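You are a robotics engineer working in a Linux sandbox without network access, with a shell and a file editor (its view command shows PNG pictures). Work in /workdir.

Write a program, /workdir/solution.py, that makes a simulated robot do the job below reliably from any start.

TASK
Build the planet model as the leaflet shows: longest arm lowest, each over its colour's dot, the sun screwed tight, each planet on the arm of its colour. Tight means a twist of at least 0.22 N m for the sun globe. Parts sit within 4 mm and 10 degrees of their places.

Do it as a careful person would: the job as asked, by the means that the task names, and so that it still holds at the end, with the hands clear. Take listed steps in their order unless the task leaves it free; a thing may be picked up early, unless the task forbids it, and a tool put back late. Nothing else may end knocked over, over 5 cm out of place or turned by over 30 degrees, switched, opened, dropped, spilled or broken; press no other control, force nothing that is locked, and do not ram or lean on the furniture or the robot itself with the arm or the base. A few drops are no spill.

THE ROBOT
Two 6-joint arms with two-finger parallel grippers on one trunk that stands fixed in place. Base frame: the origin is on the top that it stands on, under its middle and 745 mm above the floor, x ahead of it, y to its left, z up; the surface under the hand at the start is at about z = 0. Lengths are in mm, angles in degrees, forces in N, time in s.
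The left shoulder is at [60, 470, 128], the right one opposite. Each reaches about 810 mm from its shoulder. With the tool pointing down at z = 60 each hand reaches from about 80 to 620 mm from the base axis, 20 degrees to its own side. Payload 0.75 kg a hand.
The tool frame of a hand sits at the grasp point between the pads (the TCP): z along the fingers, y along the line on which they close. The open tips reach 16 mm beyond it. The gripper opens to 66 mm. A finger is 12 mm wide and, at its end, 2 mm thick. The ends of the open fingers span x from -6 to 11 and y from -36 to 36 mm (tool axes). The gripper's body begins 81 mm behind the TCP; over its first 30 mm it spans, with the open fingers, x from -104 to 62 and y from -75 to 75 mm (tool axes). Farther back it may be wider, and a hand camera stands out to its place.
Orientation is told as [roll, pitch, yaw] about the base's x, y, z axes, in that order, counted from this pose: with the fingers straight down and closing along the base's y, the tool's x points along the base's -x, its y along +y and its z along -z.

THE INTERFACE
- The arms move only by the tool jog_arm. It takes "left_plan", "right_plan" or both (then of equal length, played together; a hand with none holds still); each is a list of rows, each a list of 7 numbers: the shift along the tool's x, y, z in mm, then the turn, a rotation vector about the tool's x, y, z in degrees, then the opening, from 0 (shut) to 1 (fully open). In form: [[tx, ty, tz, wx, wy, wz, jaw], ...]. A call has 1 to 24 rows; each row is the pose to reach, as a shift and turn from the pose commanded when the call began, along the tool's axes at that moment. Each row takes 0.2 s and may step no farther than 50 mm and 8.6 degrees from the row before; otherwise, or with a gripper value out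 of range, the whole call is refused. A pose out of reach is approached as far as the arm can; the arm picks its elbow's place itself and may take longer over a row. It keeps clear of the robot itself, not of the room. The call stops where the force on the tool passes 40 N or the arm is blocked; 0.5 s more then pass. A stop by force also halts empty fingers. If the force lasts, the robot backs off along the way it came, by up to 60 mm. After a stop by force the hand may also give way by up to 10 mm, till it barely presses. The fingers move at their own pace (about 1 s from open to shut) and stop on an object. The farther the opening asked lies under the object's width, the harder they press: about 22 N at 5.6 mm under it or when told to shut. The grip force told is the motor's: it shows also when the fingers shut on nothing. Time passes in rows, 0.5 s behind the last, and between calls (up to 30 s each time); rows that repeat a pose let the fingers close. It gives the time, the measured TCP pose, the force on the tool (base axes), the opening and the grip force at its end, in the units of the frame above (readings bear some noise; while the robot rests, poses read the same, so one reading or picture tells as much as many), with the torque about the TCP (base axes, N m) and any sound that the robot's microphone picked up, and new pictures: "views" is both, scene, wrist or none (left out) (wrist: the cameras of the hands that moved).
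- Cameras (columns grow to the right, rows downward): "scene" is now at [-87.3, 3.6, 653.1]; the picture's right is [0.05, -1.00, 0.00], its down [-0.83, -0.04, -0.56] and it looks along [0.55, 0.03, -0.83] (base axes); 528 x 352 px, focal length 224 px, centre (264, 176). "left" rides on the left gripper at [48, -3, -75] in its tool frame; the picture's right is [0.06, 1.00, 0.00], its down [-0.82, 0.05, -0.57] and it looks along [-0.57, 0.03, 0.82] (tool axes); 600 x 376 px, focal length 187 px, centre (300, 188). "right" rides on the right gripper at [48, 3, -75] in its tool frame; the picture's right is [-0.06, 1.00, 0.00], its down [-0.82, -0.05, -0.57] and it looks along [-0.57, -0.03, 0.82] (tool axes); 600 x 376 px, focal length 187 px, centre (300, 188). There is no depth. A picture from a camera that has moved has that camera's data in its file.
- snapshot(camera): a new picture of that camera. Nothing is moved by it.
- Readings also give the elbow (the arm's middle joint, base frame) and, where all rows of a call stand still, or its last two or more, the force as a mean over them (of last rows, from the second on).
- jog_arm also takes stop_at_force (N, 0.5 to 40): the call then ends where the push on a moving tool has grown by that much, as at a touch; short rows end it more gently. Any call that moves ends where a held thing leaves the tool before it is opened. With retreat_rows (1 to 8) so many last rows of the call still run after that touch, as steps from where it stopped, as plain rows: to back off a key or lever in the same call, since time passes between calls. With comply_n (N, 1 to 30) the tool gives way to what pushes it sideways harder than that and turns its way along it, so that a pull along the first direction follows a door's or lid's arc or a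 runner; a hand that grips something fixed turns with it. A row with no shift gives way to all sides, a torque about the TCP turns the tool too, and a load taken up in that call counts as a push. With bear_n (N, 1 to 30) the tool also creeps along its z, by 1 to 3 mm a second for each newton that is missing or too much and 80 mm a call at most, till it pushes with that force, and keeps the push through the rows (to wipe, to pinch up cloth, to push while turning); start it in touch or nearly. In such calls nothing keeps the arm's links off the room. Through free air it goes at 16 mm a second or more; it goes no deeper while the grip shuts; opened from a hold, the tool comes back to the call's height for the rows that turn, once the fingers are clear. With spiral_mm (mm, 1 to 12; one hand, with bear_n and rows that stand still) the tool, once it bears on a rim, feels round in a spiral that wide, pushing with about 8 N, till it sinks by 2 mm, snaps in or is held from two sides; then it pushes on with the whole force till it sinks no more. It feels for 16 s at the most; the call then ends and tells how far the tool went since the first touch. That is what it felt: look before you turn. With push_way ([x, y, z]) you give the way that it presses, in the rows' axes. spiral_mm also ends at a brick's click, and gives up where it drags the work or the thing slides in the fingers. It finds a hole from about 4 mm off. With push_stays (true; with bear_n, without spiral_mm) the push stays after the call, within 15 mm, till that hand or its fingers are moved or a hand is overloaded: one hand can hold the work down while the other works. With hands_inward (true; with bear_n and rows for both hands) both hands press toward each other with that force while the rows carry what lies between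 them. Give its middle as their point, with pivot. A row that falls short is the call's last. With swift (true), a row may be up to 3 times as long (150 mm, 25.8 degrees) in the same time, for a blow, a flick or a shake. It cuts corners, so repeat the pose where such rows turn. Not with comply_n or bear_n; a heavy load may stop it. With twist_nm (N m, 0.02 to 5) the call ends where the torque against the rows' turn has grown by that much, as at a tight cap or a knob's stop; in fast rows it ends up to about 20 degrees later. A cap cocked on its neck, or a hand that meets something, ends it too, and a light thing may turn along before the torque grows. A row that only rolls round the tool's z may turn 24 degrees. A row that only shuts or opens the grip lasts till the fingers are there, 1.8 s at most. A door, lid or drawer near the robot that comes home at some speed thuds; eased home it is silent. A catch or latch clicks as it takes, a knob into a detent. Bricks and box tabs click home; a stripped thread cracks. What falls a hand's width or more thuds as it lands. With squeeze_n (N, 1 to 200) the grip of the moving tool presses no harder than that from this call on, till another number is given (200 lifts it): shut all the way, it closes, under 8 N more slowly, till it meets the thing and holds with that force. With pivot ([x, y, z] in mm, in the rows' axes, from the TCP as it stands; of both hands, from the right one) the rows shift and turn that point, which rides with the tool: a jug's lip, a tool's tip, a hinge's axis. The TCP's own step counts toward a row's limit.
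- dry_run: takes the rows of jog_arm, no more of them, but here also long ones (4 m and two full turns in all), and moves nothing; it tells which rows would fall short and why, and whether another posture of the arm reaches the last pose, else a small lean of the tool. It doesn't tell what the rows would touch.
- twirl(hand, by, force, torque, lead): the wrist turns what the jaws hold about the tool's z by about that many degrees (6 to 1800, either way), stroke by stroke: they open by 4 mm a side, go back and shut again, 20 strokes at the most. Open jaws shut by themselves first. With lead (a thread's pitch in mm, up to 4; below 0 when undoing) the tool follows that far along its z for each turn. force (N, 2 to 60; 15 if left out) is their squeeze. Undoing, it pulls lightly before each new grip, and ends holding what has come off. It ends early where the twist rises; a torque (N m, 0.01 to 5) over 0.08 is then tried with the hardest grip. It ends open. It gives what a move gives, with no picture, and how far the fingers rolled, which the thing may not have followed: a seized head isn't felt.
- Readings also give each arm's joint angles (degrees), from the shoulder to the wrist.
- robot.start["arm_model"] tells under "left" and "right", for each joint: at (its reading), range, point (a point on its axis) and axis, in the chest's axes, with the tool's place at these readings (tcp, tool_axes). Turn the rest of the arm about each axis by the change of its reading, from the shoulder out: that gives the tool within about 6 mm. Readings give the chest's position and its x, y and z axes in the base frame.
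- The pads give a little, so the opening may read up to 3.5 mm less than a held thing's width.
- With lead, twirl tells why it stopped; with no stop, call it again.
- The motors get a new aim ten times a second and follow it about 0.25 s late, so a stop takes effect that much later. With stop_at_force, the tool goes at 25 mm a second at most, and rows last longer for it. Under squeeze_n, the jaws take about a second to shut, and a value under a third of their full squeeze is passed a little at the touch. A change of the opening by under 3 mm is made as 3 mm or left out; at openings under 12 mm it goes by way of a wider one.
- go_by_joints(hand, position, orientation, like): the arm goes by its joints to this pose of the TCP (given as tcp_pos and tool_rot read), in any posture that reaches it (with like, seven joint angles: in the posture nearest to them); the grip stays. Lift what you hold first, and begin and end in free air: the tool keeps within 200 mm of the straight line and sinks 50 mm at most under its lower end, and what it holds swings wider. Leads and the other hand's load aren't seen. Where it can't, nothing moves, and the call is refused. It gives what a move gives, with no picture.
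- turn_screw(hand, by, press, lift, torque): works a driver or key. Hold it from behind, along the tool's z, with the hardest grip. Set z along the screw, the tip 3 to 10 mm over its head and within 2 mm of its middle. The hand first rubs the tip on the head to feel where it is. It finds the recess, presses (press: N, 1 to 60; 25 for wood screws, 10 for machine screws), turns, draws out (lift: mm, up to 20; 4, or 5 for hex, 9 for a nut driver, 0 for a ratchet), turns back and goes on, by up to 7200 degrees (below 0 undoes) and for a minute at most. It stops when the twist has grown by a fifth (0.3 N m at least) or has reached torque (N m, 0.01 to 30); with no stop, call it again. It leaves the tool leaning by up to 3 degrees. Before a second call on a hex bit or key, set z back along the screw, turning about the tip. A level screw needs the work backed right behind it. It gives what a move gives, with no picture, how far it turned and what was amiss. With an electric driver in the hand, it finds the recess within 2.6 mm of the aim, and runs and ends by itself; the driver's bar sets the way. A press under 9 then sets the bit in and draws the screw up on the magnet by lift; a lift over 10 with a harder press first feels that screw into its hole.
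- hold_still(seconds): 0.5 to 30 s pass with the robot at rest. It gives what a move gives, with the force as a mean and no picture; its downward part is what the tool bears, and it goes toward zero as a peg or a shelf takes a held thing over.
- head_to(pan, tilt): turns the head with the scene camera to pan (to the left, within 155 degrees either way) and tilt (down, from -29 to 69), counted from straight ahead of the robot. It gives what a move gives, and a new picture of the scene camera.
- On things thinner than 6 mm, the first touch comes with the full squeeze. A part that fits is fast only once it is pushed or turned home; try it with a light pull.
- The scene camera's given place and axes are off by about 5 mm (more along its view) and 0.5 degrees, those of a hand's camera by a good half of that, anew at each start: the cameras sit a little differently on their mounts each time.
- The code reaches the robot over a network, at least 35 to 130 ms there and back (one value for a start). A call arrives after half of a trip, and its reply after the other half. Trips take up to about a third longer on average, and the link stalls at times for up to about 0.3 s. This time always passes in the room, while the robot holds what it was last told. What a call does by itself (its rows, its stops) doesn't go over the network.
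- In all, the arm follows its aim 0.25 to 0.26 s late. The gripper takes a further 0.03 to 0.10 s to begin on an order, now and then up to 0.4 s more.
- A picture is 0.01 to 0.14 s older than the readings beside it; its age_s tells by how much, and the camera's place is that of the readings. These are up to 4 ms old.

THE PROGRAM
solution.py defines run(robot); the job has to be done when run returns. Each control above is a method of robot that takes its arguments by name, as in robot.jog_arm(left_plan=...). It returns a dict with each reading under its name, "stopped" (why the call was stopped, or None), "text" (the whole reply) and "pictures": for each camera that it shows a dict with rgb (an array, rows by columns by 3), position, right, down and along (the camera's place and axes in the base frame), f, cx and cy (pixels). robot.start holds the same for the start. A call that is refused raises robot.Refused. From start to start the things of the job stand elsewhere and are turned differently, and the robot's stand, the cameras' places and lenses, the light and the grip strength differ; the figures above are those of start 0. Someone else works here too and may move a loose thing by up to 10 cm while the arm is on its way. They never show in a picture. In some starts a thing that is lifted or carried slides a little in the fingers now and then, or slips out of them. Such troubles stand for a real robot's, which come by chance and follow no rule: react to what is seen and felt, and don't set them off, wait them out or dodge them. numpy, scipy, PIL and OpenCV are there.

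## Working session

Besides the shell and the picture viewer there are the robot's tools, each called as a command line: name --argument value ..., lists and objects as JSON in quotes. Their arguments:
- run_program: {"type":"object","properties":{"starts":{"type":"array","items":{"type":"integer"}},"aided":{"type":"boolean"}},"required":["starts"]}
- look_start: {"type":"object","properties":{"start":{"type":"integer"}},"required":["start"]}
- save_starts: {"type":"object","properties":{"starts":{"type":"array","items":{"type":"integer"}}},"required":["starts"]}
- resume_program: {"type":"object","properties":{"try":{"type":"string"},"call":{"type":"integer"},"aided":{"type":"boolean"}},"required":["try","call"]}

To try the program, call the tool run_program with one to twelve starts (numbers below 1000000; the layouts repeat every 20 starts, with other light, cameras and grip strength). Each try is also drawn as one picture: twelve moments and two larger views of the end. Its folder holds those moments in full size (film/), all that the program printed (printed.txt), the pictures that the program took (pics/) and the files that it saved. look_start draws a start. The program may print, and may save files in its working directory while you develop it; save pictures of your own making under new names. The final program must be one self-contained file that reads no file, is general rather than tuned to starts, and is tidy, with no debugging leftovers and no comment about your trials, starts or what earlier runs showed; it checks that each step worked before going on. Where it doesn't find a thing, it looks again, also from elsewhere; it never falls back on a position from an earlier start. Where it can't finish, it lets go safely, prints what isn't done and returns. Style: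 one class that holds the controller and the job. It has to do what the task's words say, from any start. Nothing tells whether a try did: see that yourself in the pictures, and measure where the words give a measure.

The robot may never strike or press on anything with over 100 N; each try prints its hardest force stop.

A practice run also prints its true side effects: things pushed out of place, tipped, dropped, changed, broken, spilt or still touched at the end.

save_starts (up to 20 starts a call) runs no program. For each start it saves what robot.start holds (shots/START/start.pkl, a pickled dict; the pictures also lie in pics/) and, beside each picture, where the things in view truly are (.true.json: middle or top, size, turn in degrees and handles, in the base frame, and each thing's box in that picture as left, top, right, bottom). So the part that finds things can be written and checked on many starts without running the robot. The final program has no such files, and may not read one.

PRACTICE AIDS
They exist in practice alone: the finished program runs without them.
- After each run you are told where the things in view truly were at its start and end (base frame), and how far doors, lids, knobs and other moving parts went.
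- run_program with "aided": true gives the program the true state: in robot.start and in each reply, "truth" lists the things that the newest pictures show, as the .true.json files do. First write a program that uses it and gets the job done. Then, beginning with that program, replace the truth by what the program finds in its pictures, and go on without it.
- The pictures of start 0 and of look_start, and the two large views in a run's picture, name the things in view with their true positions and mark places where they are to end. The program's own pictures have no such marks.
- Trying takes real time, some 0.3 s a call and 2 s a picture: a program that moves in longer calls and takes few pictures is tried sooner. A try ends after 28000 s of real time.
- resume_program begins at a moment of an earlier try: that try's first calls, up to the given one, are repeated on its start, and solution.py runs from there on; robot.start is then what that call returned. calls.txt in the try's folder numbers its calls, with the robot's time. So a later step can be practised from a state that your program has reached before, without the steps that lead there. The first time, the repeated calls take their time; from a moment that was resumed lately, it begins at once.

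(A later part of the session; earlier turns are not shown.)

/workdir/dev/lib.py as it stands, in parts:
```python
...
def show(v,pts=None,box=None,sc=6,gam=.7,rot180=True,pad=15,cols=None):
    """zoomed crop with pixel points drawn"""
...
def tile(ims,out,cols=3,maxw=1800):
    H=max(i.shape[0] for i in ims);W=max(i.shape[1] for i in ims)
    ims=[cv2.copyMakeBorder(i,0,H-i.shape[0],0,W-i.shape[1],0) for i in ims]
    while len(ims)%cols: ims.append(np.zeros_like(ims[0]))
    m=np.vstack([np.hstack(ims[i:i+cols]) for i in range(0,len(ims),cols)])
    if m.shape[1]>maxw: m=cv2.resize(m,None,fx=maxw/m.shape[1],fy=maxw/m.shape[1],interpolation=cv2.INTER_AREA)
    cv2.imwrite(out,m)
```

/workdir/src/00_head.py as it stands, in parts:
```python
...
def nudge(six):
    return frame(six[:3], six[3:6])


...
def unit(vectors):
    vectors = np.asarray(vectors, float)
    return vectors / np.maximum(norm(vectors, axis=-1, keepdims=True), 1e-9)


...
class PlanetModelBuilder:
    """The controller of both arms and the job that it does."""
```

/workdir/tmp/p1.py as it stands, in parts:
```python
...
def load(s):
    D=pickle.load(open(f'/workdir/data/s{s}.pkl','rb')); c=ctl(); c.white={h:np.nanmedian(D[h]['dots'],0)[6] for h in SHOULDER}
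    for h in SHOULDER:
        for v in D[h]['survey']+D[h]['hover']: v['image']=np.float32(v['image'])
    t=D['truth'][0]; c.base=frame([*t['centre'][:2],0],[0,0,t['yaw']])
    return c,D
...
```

```bash
cd /workdir && cat src/60_mount.py dev/devkit.py dev/lib.py solution.py lg.sh tmp/f1.py tmp/t1.py; ls runs data tmp | head -120
```

```text
    # ------------------------------------------------------------------ mounting

    def hub_at(self, hand, height):
        """The tool's pose with the held arm's hub on the post's axis at this height."""
        part, grip = self.held[hand]
        return self.base @ frame(UP * height, [0, 0, DOTS[part[1]][0]]) @ inv(grip)

    def held_pose(self, hand):
        """The held part's pose in the base's frame."""
        return inv(self.base) @ self.tool(hand) @ self.held[hand][1]

    def aim_at_post(self, hand):
        view = self.look(hand)
        moved = self.update_base(view)
        self.see_held(hand, view)
        self.note("aim", self.held_pose(hand)[:3, 3], rotvec(inv(self.seat_of(self.held[hand][0])) @ self.held_pose(hand)))
        return moved

    def mount_arm(self, hand):
        """Threads the held arm onto the post and takes it down to its seat."""
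        part = self.held[hand][0]
        seat = self.seat_of(part)[2, 3]
        for _ in range(3):
            hover = self.hub_at(hand, POST_TOP + 14)
            self.travel(hand, next((pose for pose in (hover @ frame([back, 0, -10]) for back in (60, 40, 20))
                                    if self.posture(hand, pose) is not None), hover))
            if self.aim_at_post(hand) < 12:
                break
        self.travel(hand, self.hub_at(hand, POST_TOP + 12))
        self.aim_at_post(hand)
        for attempt in range(6):
            hub = self.held[hand][1][:3, 3]
            if self.held_pose(hand)[2, 3] > POST_TOP:
                self.glide(hand, self.hub_at(hand, POST_TOP + 4), 4)
                self.settle(hand, self.hub_at(hand, POST_TOP + 4), hub, 0.6)
                self.sink(hand, self.held_pose(hand)[2, 3] - HEX_TOP - 7, hub, 2.0)
                self.aim_at_post(hand)
            left = self.settle(hand, self.hub_at(hand, HEX_TOP + 7), hub, 0.3, turn=0.7)
            self.note("settled", left, self.held_pose(hand)[:3, 3])
            depth = max(seat + 1, HEX_TOP - 6)
            self.sink(hand, self.held_pose(hand)[2, 3] - depth, hub, 1.5)
            self.aim_at_post(hand)
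            if self.held_pose(hand)[2, 3] < HEX_TOP - 2.5:
                break
            self.sink(hand, self.held_pose(hand)[2, 3] - HEX_TOP - 7, hub, 2.0)
            self.aim_at_post(hand)
        else:
            raise Trouble(f"{name_of(part)} doesn't go onto the post")
        line = frame(self.held_pose(hand)[:3, 3] * [1, 1, 0])
        for push in (0, 2, 5):
            self.glide(hand, self.base @ line @ inv(self.base) @ self.hub_at(hand, seat - push), 4, rest=1)
            self.note("down", self.held_pose(hand)[:3, 3] - [0, 0, seat], self.reading[hand + "_force"])
            if self.held_pose(hand)[2, 3] > seat - push + 1.5 and self.held_pose(hand)[2, 3] < seat + 2.5:
                break
        if self.held_pose(hand)[2, 3] > seat + 3:
            raise Trouble(f"{name_of(part)} sticks on the post")
        self.glide(hand, self.tool(hand), 2)
        self.let_go(hand)
        self.mounted[part] = self.seat_of(part)
        view = self.look(hand)
        pose, support = self.fit([view], solids_of(part), self.base @ self.seat_of(part), [1, 1, 3, 1, 1, 3])
        self.note("mounted", part, (inv(self.base @ self.seat_of(part)) @ pose)[:3, 3], rotvec(inv(self.base @ self.seat_of(part)) @ pose), support)

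    def get_ready(self):
        for hand in SHOULDER:
            self.take_command(hand)
        self.base = frame([310, 20, 0])
        for hand in SHOULDER:
            self.park(hand)
        self.find_base()
        for hand in SHOULDER:
            self.calibrate(hand)
            views = self.take_stock(hand, [part for part in PARTS if (part[0] == "arm") == (hand == "left")])
        known = np.vstack([placed(part, pose) for part, pose in self.loose.items()])
        self.holders = [place for place in self.find_holders(views) if self.gap(np.array([[*place, 4]]), known) > 0]

    def fetch(self, part):
        hand, views = self.inspect(part)
        plan = self.plan_pick(hand, part, True) or self.plan_pick(hand, part, False)
        if plan is None:
            raise Trouble(f"there is no way to take {name_of(part)}")
        self.pick(hand, part, views, *plan)
        return hand
"""development harness: logs, saves views and state"""
import sys,glob,pickle,time,os
import numpy as np
np.set_printoptions(precision=2,suppress=True,linewidth=220)
def load(src='/workdir/src'):
    code=''.join(open(f).read() for f in sorted(glob.glob(src+'/*.py')))
    ns={}; exec(compile(code,'built','exec'),ns); return ns,code
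class Spy:
    def __init__(s,robot): s._r=robot; s.start=robot.start; s.Refused=robot.Refused; s.n=0
    def __getattr__(s,k):
        f=getattr(s._r,k)
        def g(**a):
            r=f(**a); s.n+=1
            return r
        return g
def find_state(r):
    me=np.r_[r['t'],r['left_joint angles'],r['right_joint angles']]; best=(1e9,None)
    for f in sorted(glob.glob('/workdir/runs/*/states.txt')):
        for l in open(f):
            w=l.split(); d=abs(np.array(w[1:],float)-me).sum()
            if d<=best[0]: best=(d,f.replace('states.txt',f'state_{w[0]}.pkl'))
    print('resumed',best); return best[1]
def dev(Base):
    class Dev(Base):
        def __init__(s,robot,state=None):
            s.logf=open('log.txt','a'); s.nview=0; os.makedirs('v',exist_ok=True); s.t0=time.time()
            robot=Spy(robot)
            if state is None and robot.start['t']>0: state=find_state(robot.start)
            if state is None: super().__init__(robot)
            else:
                d=pickle.load(open(state,'rb')); robot.n=d.pop('_n'); s.__dict__.update(d); s.robot=robot; s.reading={**s.reading,**robot.start}
        def note(s,*w):
            print(f"[c{s.robot.n} v{s.nview} t{s.reading.get('t',0):.0f} w{time.time()-s.t0:.0f}]",*[round(float(x),2) if isinstance(x,(float,np.floating)) else x for x in w],file=s.logf,flush=True)
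        def view(s,c):
            v=super().view(c); s.nview+=1; v['n']=s.nview
            pickle.dump({**v,'image':v['image'].astype('u1'),'truth':s.reading.get('truth'),'call':s.robot.n},open(f'v/{s.nview:03d}.pkl','wb'))
            return v
        def send(s,hand,commands,look=False,**o):
            q0,c0=s.joints(hand),s.command[hand]
            r=super().send(hand,commands,look,**o)
            pickle.dump(dict(hand=hand,q0=q0,c0=c0,cmds=np.array(commands),q1=s.joints(hand),held=s.held.get(hand,[None])[0],by=sys._getframe(2).f_code.co_name,up=sys._getframe(3).f_code.co_name,n=s.robot.n,force=s.reading[hand+'_force'],torque=s.reading[hand+'_ft_torque']),open('moves.pkl','ab'))
            return r
        def save(s,name):
            d={k:v for k,v in s.__dict__.items() if k not in('robot','logf','t0')}; d['_n']=s.robot.n
            pickle.dump(d,open(f'state_{name}.pkl','wb')); s.note('STATE',name,'call',s.robot.n)
            print(name,s.reading['t'],*s.reading['left_joint angles'],*s.reading['right_joint angles'],file=open('states.txt','a'))
        def truth(s,name,r=None):
            for t in (r or s.reading).get('truth') or []:
                if t['name'].startswith(name): return t
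    return Dev
import sys,pickle,glob,json
sys.path.insert(0,'/workdir/dev')
import devkit,cv2,numpy as np
ns,_=devkit.load(); globals().update(ns)
def loadv(run,n):
    v=pickle.load(open(f'/workdir/runs/{run}/v/{n:03d}.pkl','rb')); v['image']=v['image'].astype(np.float32); return v
def ctl(state=None):
    c=PlanetModelBuilder.__new__(PlanetModelBuilder)
    if state: c.__dict__.update(pickle.load(open(state,'rb')))
    return c
def show(v,pts=None,box=None,sc=6,gam=.7,rot180=True,pad=15,cols=None):
    """zoomed crop with pixel points drawn"""
    im=v['image']; H,W=im.shape[:2]
    if box is None:
        P=np.vstack(pts); P=P[np.isfinite(P).all(1)]; box=[max(0,int(P[:,0].min())-pad),max(0,int(P[:,1].min())-pad),min(W,int(P[:,0].max())+pad),min(H,int(P[:,1].max())+pad)]
    c=(255*(np.clip(im[box[1]:box[3],box[0]:box[2],::-1],0,255)/255)**gam).astype('u1')
    c=cv2.resize(c,None,fx=sc,fy=sc,interpolation=cv2.INTER_CUBIC)
    cols=cols or [(0,255,0),(0,0,255),(255,0,255),(255,255,0),(0,255,255)]
    for i,P in enumerate(pts or []):
        for p in np.reshape(P,(-1,2)):
            if np.isfinite(p).all() and abs(p).max()<5000: cv2.circle(c,tuple(np.round(((p-box[:2]+.5)*sc-.5)*16).astype(int).tolist()),16,cols[i%len(cols)],-1,cv2.LINE_AA,4)
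    return np.ascontiguousarray(c[::-1,::-1]) if rot180 and v['camera']!='scene' else c
def tile(ims,out,cols=3,maxw=1800):
    H=max(i.shape[0] for i in ims);W=max(i.shape[1] for i in ims)
    ims=[cv2.copyMakeBorder(i,0,H-i.shape[0],0,W-i.shape[1],0) for i in ims]
    while len(ims)%cols: ims.append(np.zeros_like(ims[0]))
    m=np.vstack([np.hstack(ims[i:i+cols]) for i in range(0,len(ims),cols)])
    if m.shape[1]>maxw: m=cv2.resize(m,None,fx=maxw/m.shape[1],fy=maxw/m.shape[1],interpolation=cv2.INTER_AREA)
    cv2.imwrite(out,m)
import sys; sys.path.insert(0,'/workdir/dev')
import devkit; ns,_=devkit.load(); globals().update(ns)
def run(robot):
    c=devkit.dev(PlanetModelBuilder)(robot)
    if not c.loose: c.get_ready(); c.save('ready')
    if not hasattr(c,'moved'): c.move_base(); c.moved=1; c.save('base')
    for part in PARTS[:8]:
        if part in c.mounted: continue
        if not c.held: c.fetch(part); c.save('held_'+part[1])
        c.mount_arm('left'); c.save('arm_'+part[1])
#!/bin/bash
# lg.sh run n [grep-v pattern]
tail -n ${2:-20} /workdir/runs/$1/log.txt | grep -v -E "${3:-zzzz}" | sed -E "s/ w[0-9]+\]/]/; s/[(),']//g; s/np.float64//g; s/ +/ /g; s/\[ /[/g" | cut -c1-${4:-150}
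import sys; sys.path.insert(0,'/workdir/tmp')
from p1 import *
# edge points of the fingers near the tips, from all starts with a survey
def wedge(p,side,w=66):
    xa,xb,t,xa2,xb2,t2=p
    return np.array([[x,side*(w/2+y),z] for z,xs,ys in((16,(xa,xb),(0,t)),(-14,(xa2,xb2),(0,t2))) for x in xs for y in ys],float)
ims=[]
for s,h in ((0,'left'),(10,'right'),(5,'left')):
    c,D=load(s); v=D[h]['survey'][0 if h=='left' else 1]
    pts=[c.project(v,apply(v['tool'],wedge([-4,7,3,-14,15,13],sd))) for sd in(-1,1)]
    ims.append(show(v,pts,box=[195,120,405,215],sc=6,gam=.45))
tile(ims,'/workdir/tmp/m1.png',1)
import sys; sys.path.insert(0,'/workdir/tmp')
from p1 import *
# offline planning check
for s in map(int,sys.argv[1:]):
    c,D=load(s); st=pickle.load(open(f'/workdir/shots/{s}/start.pkl','rb'))
    class R:
        start=st
        def dry_run(**k): return {'text':'ok'}
    w,b=c.white,c.base; c=PlanetModelBuilder(R); c.white,c.base=w,b
    for p in PARTS:
        P=c.locate(p,D['left' if p[0]=='arm' else 'right']['survey'])
        if P is None: print('none',p)
        else: c.loose[p]=P
    known=np.vstack([placed(part, pose) for part, pose in c.loose.items()])
    c.holders=[pl for pl in c.find_holders(D['right']['survey']) if c.gap(np.array([[*pl,4]]),known)>0]
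    t0=time.time(); c.base=c.good_stands()[0]; o=[f'base {c.base[:2,3]} {azimuth(c.base[:3,0]):.0f} {time.time()-t0:.1f}s']
    for p in PARTS:
        if p not in c.loose: continue
        h='left' if p[0]=='arm' else 'right'; t0=time.time(); k=''
        pl=c.plan_pick(h,p,True)
        if pl is None: k='*'; pl=c.plan_pick(h,p,False)
        o.append(f"{p[1][:3]}{k} "+('FAIL' if pl is None else f"{azimuth(-pl[0][:3,0]):.0f}/{np.degrees(np.arcsin(-pl[0][2,0])):.0f}")+(f" t{tilt(c.loose[p]):.0f}" if tilt(c.loose[p])>5 else '')+(f" {time.time()-t0:.0f}s" if time.time()-t0>2 else ''))
        c.mounted[p]=c.seat_of(p); del c.loose[p]
    print(s,' | '.join(o))
data:
colours.pkl
s0.pkl
s10.pkl
s12.pkl
s13.pkl
s14.pkl
s16.pkl
s18.pkl
s19.pkl
s2.pkl
s3.pkl
s5.pkl
s9.pkl

runs:
002_start1
003_start0
004_start0
004_start5
005_start1
005_start13
005_start5
005_start9
006_start1
006_start17
007_start1
008_start1
009_start1
010_start1
011_start1
012_start0
012_start10
012_start12
012_start13
012_start14
012_start16
012_start18
012_start19
012_start2
012_start3
012_start5
012_start9
013_start1
014_start10
015_start0
015_start5
016_start0
017_start0
018_start0
019_start1
019_start15
019_start4
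019_start6

tmp:
a.png
all.png
an1.py
an2.py
an3.py
an4.py
an5.py
an6.py
b.png
c1.py
c2.py
c3.py
col0.py
d1.py
d2.py
f1.py
fit0.py
g1.py
g2.py
g3.py
h1.py
l1.py
m1.png
m2.png
p1.py
rect.py
res.pkl
res2.pkl
s0.png
s1.py
s2.py
s3.py
s4.py
t1.py
tr.py
v1.py
w1.py
```

View /workdir/start0/pics/000_scene.png

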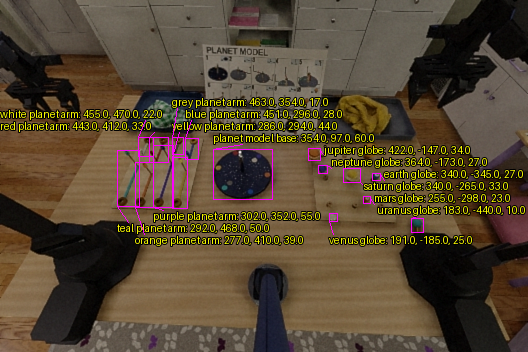

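```bash
cd /workdir && cat tmp/p1.py | head -40; cat dev/mkdata.py | head -40; cat > tmp/f2.py <<'E'
import sys; sys.path.insert(0,'/workdir/tmp')
from p1 import *
ims=[]
for s,h in ((0,'left'),(10,'right'),(5,'left'),(12,'right')):
    c,D=load(s); print({k:(len(v) if hasattr(v,'__len__') else v) for k,v in D[h].items()})
    vs=D[h]['survey']; v=dict(vs[0]); v['image']=np.percentile([x['image'] for x in vs],75,axis=0).astype('f4')
    ims.append(show(v,[],box=[140,110,460,376],sc=3,gam=.5))
tile(ims,'/workdir/tmp/m1.png',2)
E
python3 tmp/f2.py
```

```text
import sys,time; sys.path.insert(0,'/workdir/dev')
from lib import *
PL=dict(neptune='purple',uranus='teal',saturn='yellow',jupiter='orange',mars='red',earth='blue',venus='white',mercury='grey',sun='sun')
def part_of(t):
    n=t['name'].split()[0]
    return ('arm',n) if n in ARMS else ('globe',PL[n]) if n in PL else None
def centre_of(part,P):
    """the middle of the bounding box, as the truth tells it"""
    if part[0]=='arm': r,H=ARMS[part[1]]; return apply(P,[(r+5.75-12.1)/2,0,H/2])
    return apply(P,[0,0,-6])
def load(s):
    D=pickle.load(open(f'/workdir/data/s{s}.pkl','rb')); c=ctl(); c.white={h:np.nanmedian(D[h]['dots'],0)[6] for h in SHOULDER}
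    for h in SHOULDER:
        for v in D[h]['survey']+D[h]['hover']: v['image']=np.float32(v['image'])
    t=D['truth'][0]; c.base=frame([*t['centre'][:2],0],[0,0,t['yaw']])
    return c,D
def draw(c,v,part,P): return np.vstack([np.zeros((0,2))]+[c.project(v,apply(P,p)) for _,p,_ in c.outline(v,solids_of(part),P)])
if __name__=='__main__':
  for s in map(int,sys.argv[2:]):
    c,D=load(s); h=sys.argv[1]; V=D[h]['survey']; T={part_of(t):t for t in D['truth']}; t0=time.time(); o=[]; found={}
    for part in ([('arm',k) for k in ARMS] if h=='left' else [('globe',k) for k in GLOBES]):
        P,sc,su=c.locate(part,V); t=T.get(part)
        if P is None: o.append(f'{part[1][:3]} NONE {sc:.2f}'); continue
        found[part]=P
        if t: e=norm(centre_of(part,P)-t['centre']); o.append(f"{part[1][:3]} {sc:.2f}/{su:.2f} e{e:.1f}"+(f" t{tilt(P):.0f}/{t['tilt']}" if abs(tilt(P)-t['tilt'])>3 or t['tilt'] else ''))
        else: o.append(f"{part[1][:3]} {sc:.2f}/{su:.2f} {np.round(P[:3,3])} t{tilt(P):.0f}")
    print(s,f'{time.time()-t0:.0f}s',' | '.join(o))
  ims=[]
  for v in V:
    w={**v,'image':v['image']*(.6+.4*v['free'][...,None])+40*(1-v['free'][...,None])}; ims.append(show(w,[draw(c,v,p,P)[::2] for p,P in found.items()],box=[0,0,600,376],sc=1.5))
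  tile(ims,'/workdir/tmp/m1.png',2)
"""survey data with poses from a truth-pinned calibration"""
import sys,re; sys.path.insert(0,'/workdir/dev')
from lib import *
def marks(run):
    d={}
    for l in open(f'/workdir/runs/{run}/log.txt'):
        m=re.match(r'\[c\d+ v(\d+).*\] (CAL|SURVEY|HOVER) (\w+)',l)
        if m: d[m[2],m[3]]=int(m[1])
    return d
import os; os.makedirs('/workdir/data',exist_ok=True)
for s in (0,2,3,5,9,10,12,13,14,16,18,19):
    run=f'012_start{s}'; d=marks(run); st=pickle.load(open(f'/workdir/shots/{s}/start.pkl','rb'))
    class R: start=st
    c=PlanetModelBuilder(R); N=len(glob.glob(f'/workdir/runs/{run}/v/*.pkl')); out={}
    V=[loadv(run,n) for n in range(1,N+1)]
    for h in SHOULDER:
        cal=V[d['CAL',h]:d['SURVEY',h]]; S=[]
        for v in cal:
            T=[t for t in v['truth'] if t['name'].startswith('planet')][0]; B=frame([*T['centre'][:2],0],[0,0,T['yaw']])
            r=c.search_base(v,B[:3,3],130); seen=None if r is None else c.sight_base(v,r)
            if seen and len(seen[1])>=4: S.append((v,B,seen[1],seen[2]))
        q0=np.array(st[h+'_joint angles'])[JOINTS]
        spread=np.r_[1,1,1,5,5,5,3,3,3,.35,.35,.35,30,30,30,.3,.3,.3]
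        def tool(x,q): return frame(x[12:15])@c.forward(h,q+x[:6])
        def m(x):
            o=[x/spread*.1,(tool(x,q0)-c.forward(h,q0))[:3,3]/3*.1]
            for v,B,i,p in S: o.append((c.project({**v,'pose':tool(x,v['angles'])@c.mount[h]@nudge(x[6:12])},apply(B@nudge([x[15],x[16],0,0,0,x[17]]),c.dot_places()[i]))-p).ravel())
            return np.concatenate(o)
        x=least_squares(m,np.zeros(18),loss='soft_l1',f_scale=.3,x_scale=spread).x
        for v in V:
            if v['camera']==h: v['tool']=tool(x,v['angles']); v['pose']=v['tool']@c.mount[h]@nudge(x[6:12]); v['image']=v['image'].astype('u1')
        dots=np.full((len(S),8,3),np.nan)
        for k,(v,B,i,p) in enumerate(S): dots[k,i]=c.sample(cv2.blur(np.float32(v['image']),(3,3)),p)
        hov=[v for v in V[d['HOVER',h]:] if v['camera']==h and not(h=='right' and v['n']>d['CAL','left'])]
        out[h]=dict(cal=cal,survey=V[d['SURVEY',h]:d['HOVER',h]],hover=hov,dots=dots,x=x)
        print(s,h,len(S),np.round(np.nanmedian(dots,0)[6:].ravel()),np.round(np.nanstd(dots[:,6,1])),[len(out[h][k]) for k in('survey','hover')])
    out['truth']=V[0]['truth']
    pickle.dump(out,open(f'/workdir/data/s{s}.pkl','wb'))
{'cal': 8, 'survey': 6, 'hover': 6, 'dots': 8, 'x': 18}
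{'cal': 8, 'survey': 6, 'hover': 6, 'dots': 8, 'x': 18}
{'cal': 8, 'survey': 6, 'hover': 6, 'dots': 7, 'x': 18}
{'cal': 8, 'survey': 6, 'hover': 6, 'dots': 6, 'x': 18}
```

View /workdir/tmp/m1.png

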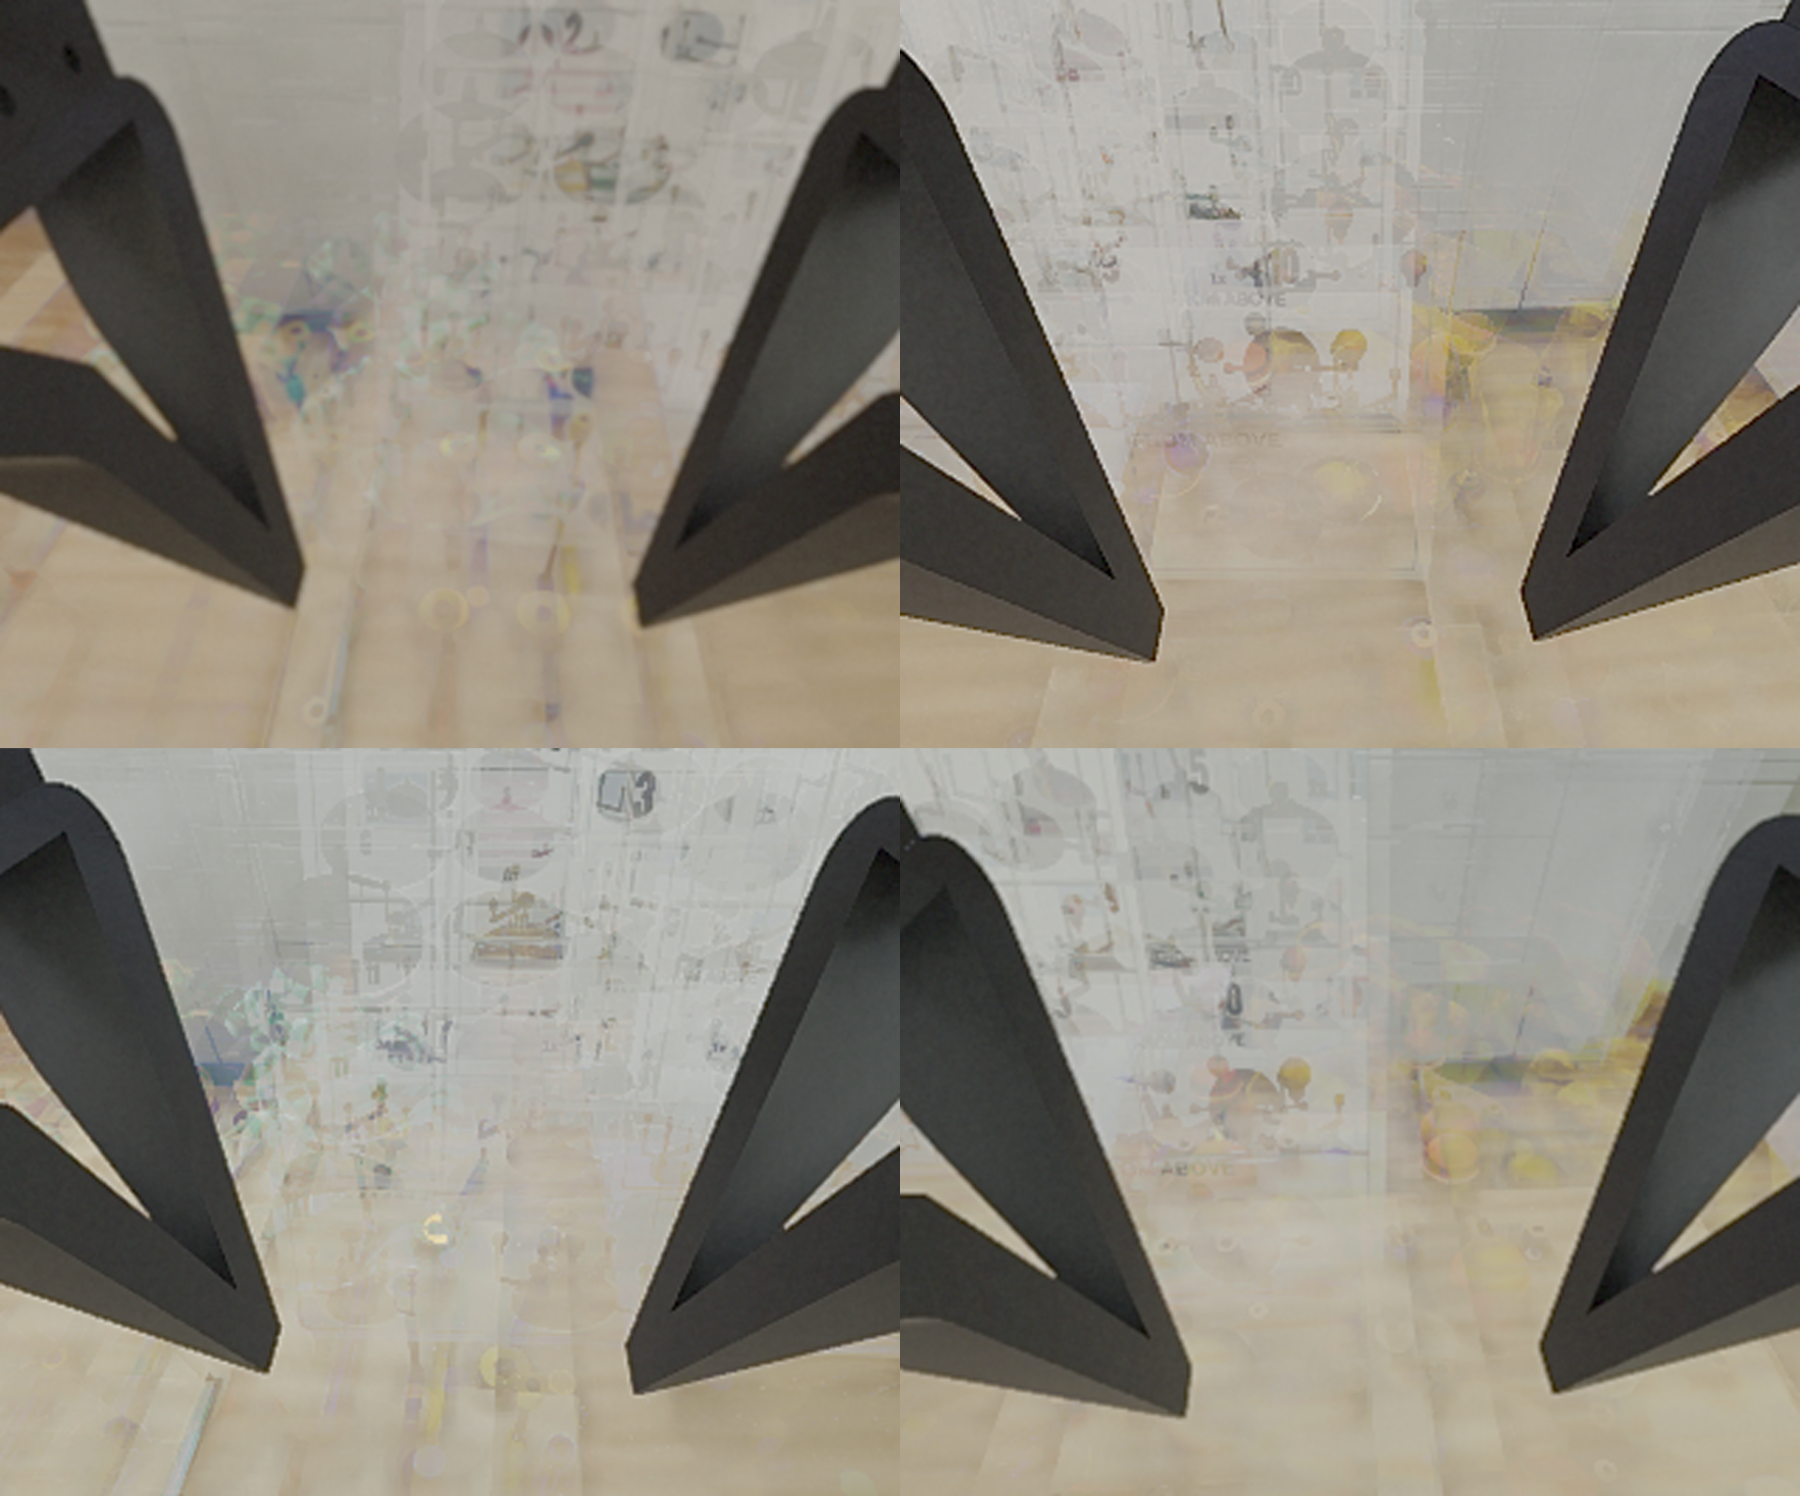

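```bash
cd /workdir && cat > tmp/f3.py <<'E'
import sys; sys.path.insert(0,'/workdir/tmp')
from p1 import *
def poly(p,side):
    xa,xb,xa2,xb2,t2,t=p
    return np.array([[xa2,side*33,-24],[xa,side*33,16],[xb,side*(33+t),16],[xb2,side*(33+t2),-8]],float)
CAM=[]
for s in (0,2,3,5,9,10,12,13,14,16,18,19):
    c,D=load(s)
    for h in SHOULDER:
        vs=D[h]['survey']; x=D[h]['x']; v=vs[0]
        im=np.percentile([w['image'].mean(2) for w in vs],75,axis=0).astype('f4')**2
        mount=inv(v['tool'])@v['pose']@inv(nudge(x[6:12]))
        CAM.append(dict(s=s,h=h,im=im,f=v['f'],middle=v['middle'],mount=mount,x=x[6:12],w=np.mean([w['width'] for w in vs])))
proj=PlanetModelBuilder.project; samp=PlanetModelBuilder.sample
def edges(C,p,six,reach):
    view={**C,'pose':C['mount']@nudge(six)}; out=[]
    for side in(-1,1):
        P=proj(view,poly(p,side))
        for k in range(3):
            a,b=P[k],P[k+1]; L=norm(b-a); n=unit(b-a)[::-1]*[1,-1]
            if (n@((a+b)/2-P[[0,3]].mean(0)*.5-P[[1,2]].mean(0)*.5))<0: n=-n
            m=min(3,L*.3); at=np.linspace(m,L-m,12 if k!=1 else 4); st=np.arange(-reach,reach+.01,.25)
            pts=a+at[:,None]*unit(b-a); ln=samp(C['im'],pts[:,None]+st[:,None]*n)
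            lo,hi=ln[:,:4].mean(1),ln[:,-4:].mean(1); sh=(ln-lo[:,None])/(hi-lo)[:,None]
            e=np.clip(np.argmax(sh>.5,1),1,None); ev=np.arange(len(e)); off=st[e]-.25*(sh[ev,e]-.5)/(sh[ev,e]-sh[ev,e-1]+1e-9)
            ok=hi>2*lo
            out.append((side,k,(pts+off[:,None]*n)[ok]))
    return out
def res(C,p,six,E):
    view={**C,'pose':C['mount']@nudge(six)}; o=[]
    for side,k,pts in E:
        P=proj(view,poly(p,side)); n=unit(P[k+1]-P[k])[::-1]*[1,-1]; o.append((pts-P[k])@n)
    return np.concatenate(o)
p=np.array([-2,9,-15,14,9,0.]); S=np.array([3,3,4,.35,.35,.35]); X=np.zeros((len(CAM),6))
for it,reach in enumerate((12,7,4,3.5)):
    E=[edges(C,p,X[i],reach) for i,C in enumerate(CAM)]
    def f(z):
        return np.concatenate([res(C,z[:6],z[6+6*i:12+6*i],E[i])/.5 for i,C in enumerate(CAM)]+[(z[6:].reshape(-1,6)/S).ravel(),[z[5]/.5,(z[4]-9)/3]])
    r=least_squares(f,np.r_[p,X.ravel()],loss='soft_l1',f_scale=2,max_nfev=6); p=r.x[:6]; X=r.x[6:].reshape(-1,6)
    print(p,np.sqrt(np.mean((r.fun[:-146]*.5)**2)))
for C,x,e in zip(CAM,X,E): print(C['s'],C['h'][0],x,C['x'],round(C['w'],1),np.round(np.std(res(C,p,x,e)),2))
print(X.mean(0),X.std(0),np.mean([C['x'] for C in CAM],0))
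E
time python3 tmp/f3.py
```

```text
[-1.87  8.24 -7.87 13.53  8.85 -0.17] 1.341118299052375
[-1.63  8.25 -8.36 13.69  8.96  0.4 ] 0.5363687537631838
[-1.71  8.44 -8.44 13.81  8.82  0.18] 0.232477366872005
[-1.64  8.65 -8.39 14.55  6.81  0.05] 0.13647909654329432
0 l [ 3.39 -2.21 -5.6   0.24  0.08  0.13] [ 4.23 -3.76 -5.53 -0.28  0.09 -0.01] 66.0 0.19
0 r [-0.53  0.58  4.63 -0.21 -0.12 -0.18] [-0.51  1.06  3.61 -0.11 -0.22 -0.16] 66.0 0.09
2 l [ 0.1  -0.44  0.31 -0.34 -0.07 -0.25] [ 0.67 -1.08  0.82 -0.53 -0.13 -0.11] 66.0 0.12
2 r [-1.55  0.49 -3.16  0.   -0.04  0.18] [-1.62 -0.97 -4.2  -0.52  0.14  0.14] 66.0 0.12
3 l [ 2.    1.48  0.43 -0.02 -0.02 -0.09] [ 2.65  2.25 -0.17  0.15 -0.27 -0.25] 65.9 0.1
3 r [-2.23 -2.73  3.32  0.29  0.1  -0.01] [-2.78 -3.13  2.89  0.33  0.18  0.18] 65.9 0.16
5 l [ 1.23 -1.35  0.8  -0.1  -0.16  0.04] [ 1.62 -1.64  0.79 -0.4  -0.22 -0.17] 65.9 0.17
5 r [-0.41 -0.35  5.57 -0.19  0.18 -0.18] [ 0.41 -1.47  6.67 -0.19 -0.2  -0.12] 65.9 0.12
9 l [ 0.82 -0.98 -1.67  0.29 -0.39 -0.03] [ 0.11 -1.23 -2.25  0.08 -0.09 -0.05] 66.1 0.13
9 r [ 0.78  0.84  4.45 -0.06  0.54  0.11] [1.6  0.88 4.4  0.21 0.22 0.13] 66.1 0.1
10 l [ 1.91  0.51 -2.09  0.08  0.26  0.49] [ 1.5   0.48 -2.23  0.11  0.33  0.19] 65.9 0.11
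10 r [-0.78  0.51  5.54 -0.39  0.08  0.08] [-0.85  0.26  6.51  0.04 -0.07 -0.02] 65.9 0.16
12 l [ 0.51 -0.6  -3.11  0.34 -0.07 -0.41] [-0.62 -1.09 -3.22  0.22  0.02  0.03] 66.0 0.1
12 r [ 2.53  2.74  2.65 -0.19  0.52  0.54] [3.16 3.38 2.51 0.3  0.11 0.05] 66.0 0.11
13 l [-0.23 -2.57  4.23  0.04 -0.38 -0.13] [-0.95 -2.12  4.91  0.29 -0.11 -0.05] 66.0 0.18
13 r [-2.23  1.48 -3.97  0.07 -0.3  -0.07] [-2.09  0.2  -2.28  0.03 -0.3  -0.17] 66.0 0.16
14 l [ 0.69  2.45  4.83 -0.19 -0.08 -0.23] [-0.44  3.5   4.27  0.26  0.18  0.13] 66.0 0.1
14 r [-1.61 -0.12  1.41  0.17  0.07 -0.27] [-2.04 -0.61  1.05  0.06  0.04  0.05] 66.0 0.11
16 l [ 0.44 -0.21  0.57  0.06 -0.28 -0.27] [-0.56 -1.11  0.65 -0.21 -0.12 -0.08] 65.9 0.11
16 r [ 0.63  0.02 -1.17 -0.06  0.49 -0.02] [ 1.31 -1.38 -0.56 -0.21  0.03 -0.01] 65.9 0.15
18 l [-0.19 -0.66 -0.94  0.15 -0.27 -0.19] [-0.91 -0.92 -0.18  0.08  0.02  0.01] 65.9 0.15
18 r [-1.69  0.22 -8.35  0.46 -0.12  0.03] [-2.12 -0.25 -7.96  0.29  0.02  0.07] 65.9 0.17
19 l [-0.09 -1.49  4.47 -0.06 -0.53 -0.01] [-0.72 -1.44  4.66  0.   -0.15 -0.08] 66.0 0.15
19 r [ 1.28 -2.04  0.99 -0.04  0.48  0.15] [ 2.09 -2.55  1.5  -0.26  0.12  0.04] 66.0 0.13
[ 0.2  -0.18  0.59  0.01 -0.   -0.02] [1.43 1.42 3.67 0.21 0.29 0.22] [ 0.13 -0.53  0.69 -0.01 -0.02 -0.01]
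real	0m10.667s
user	0m10.417s
sys	0m0.499s
```

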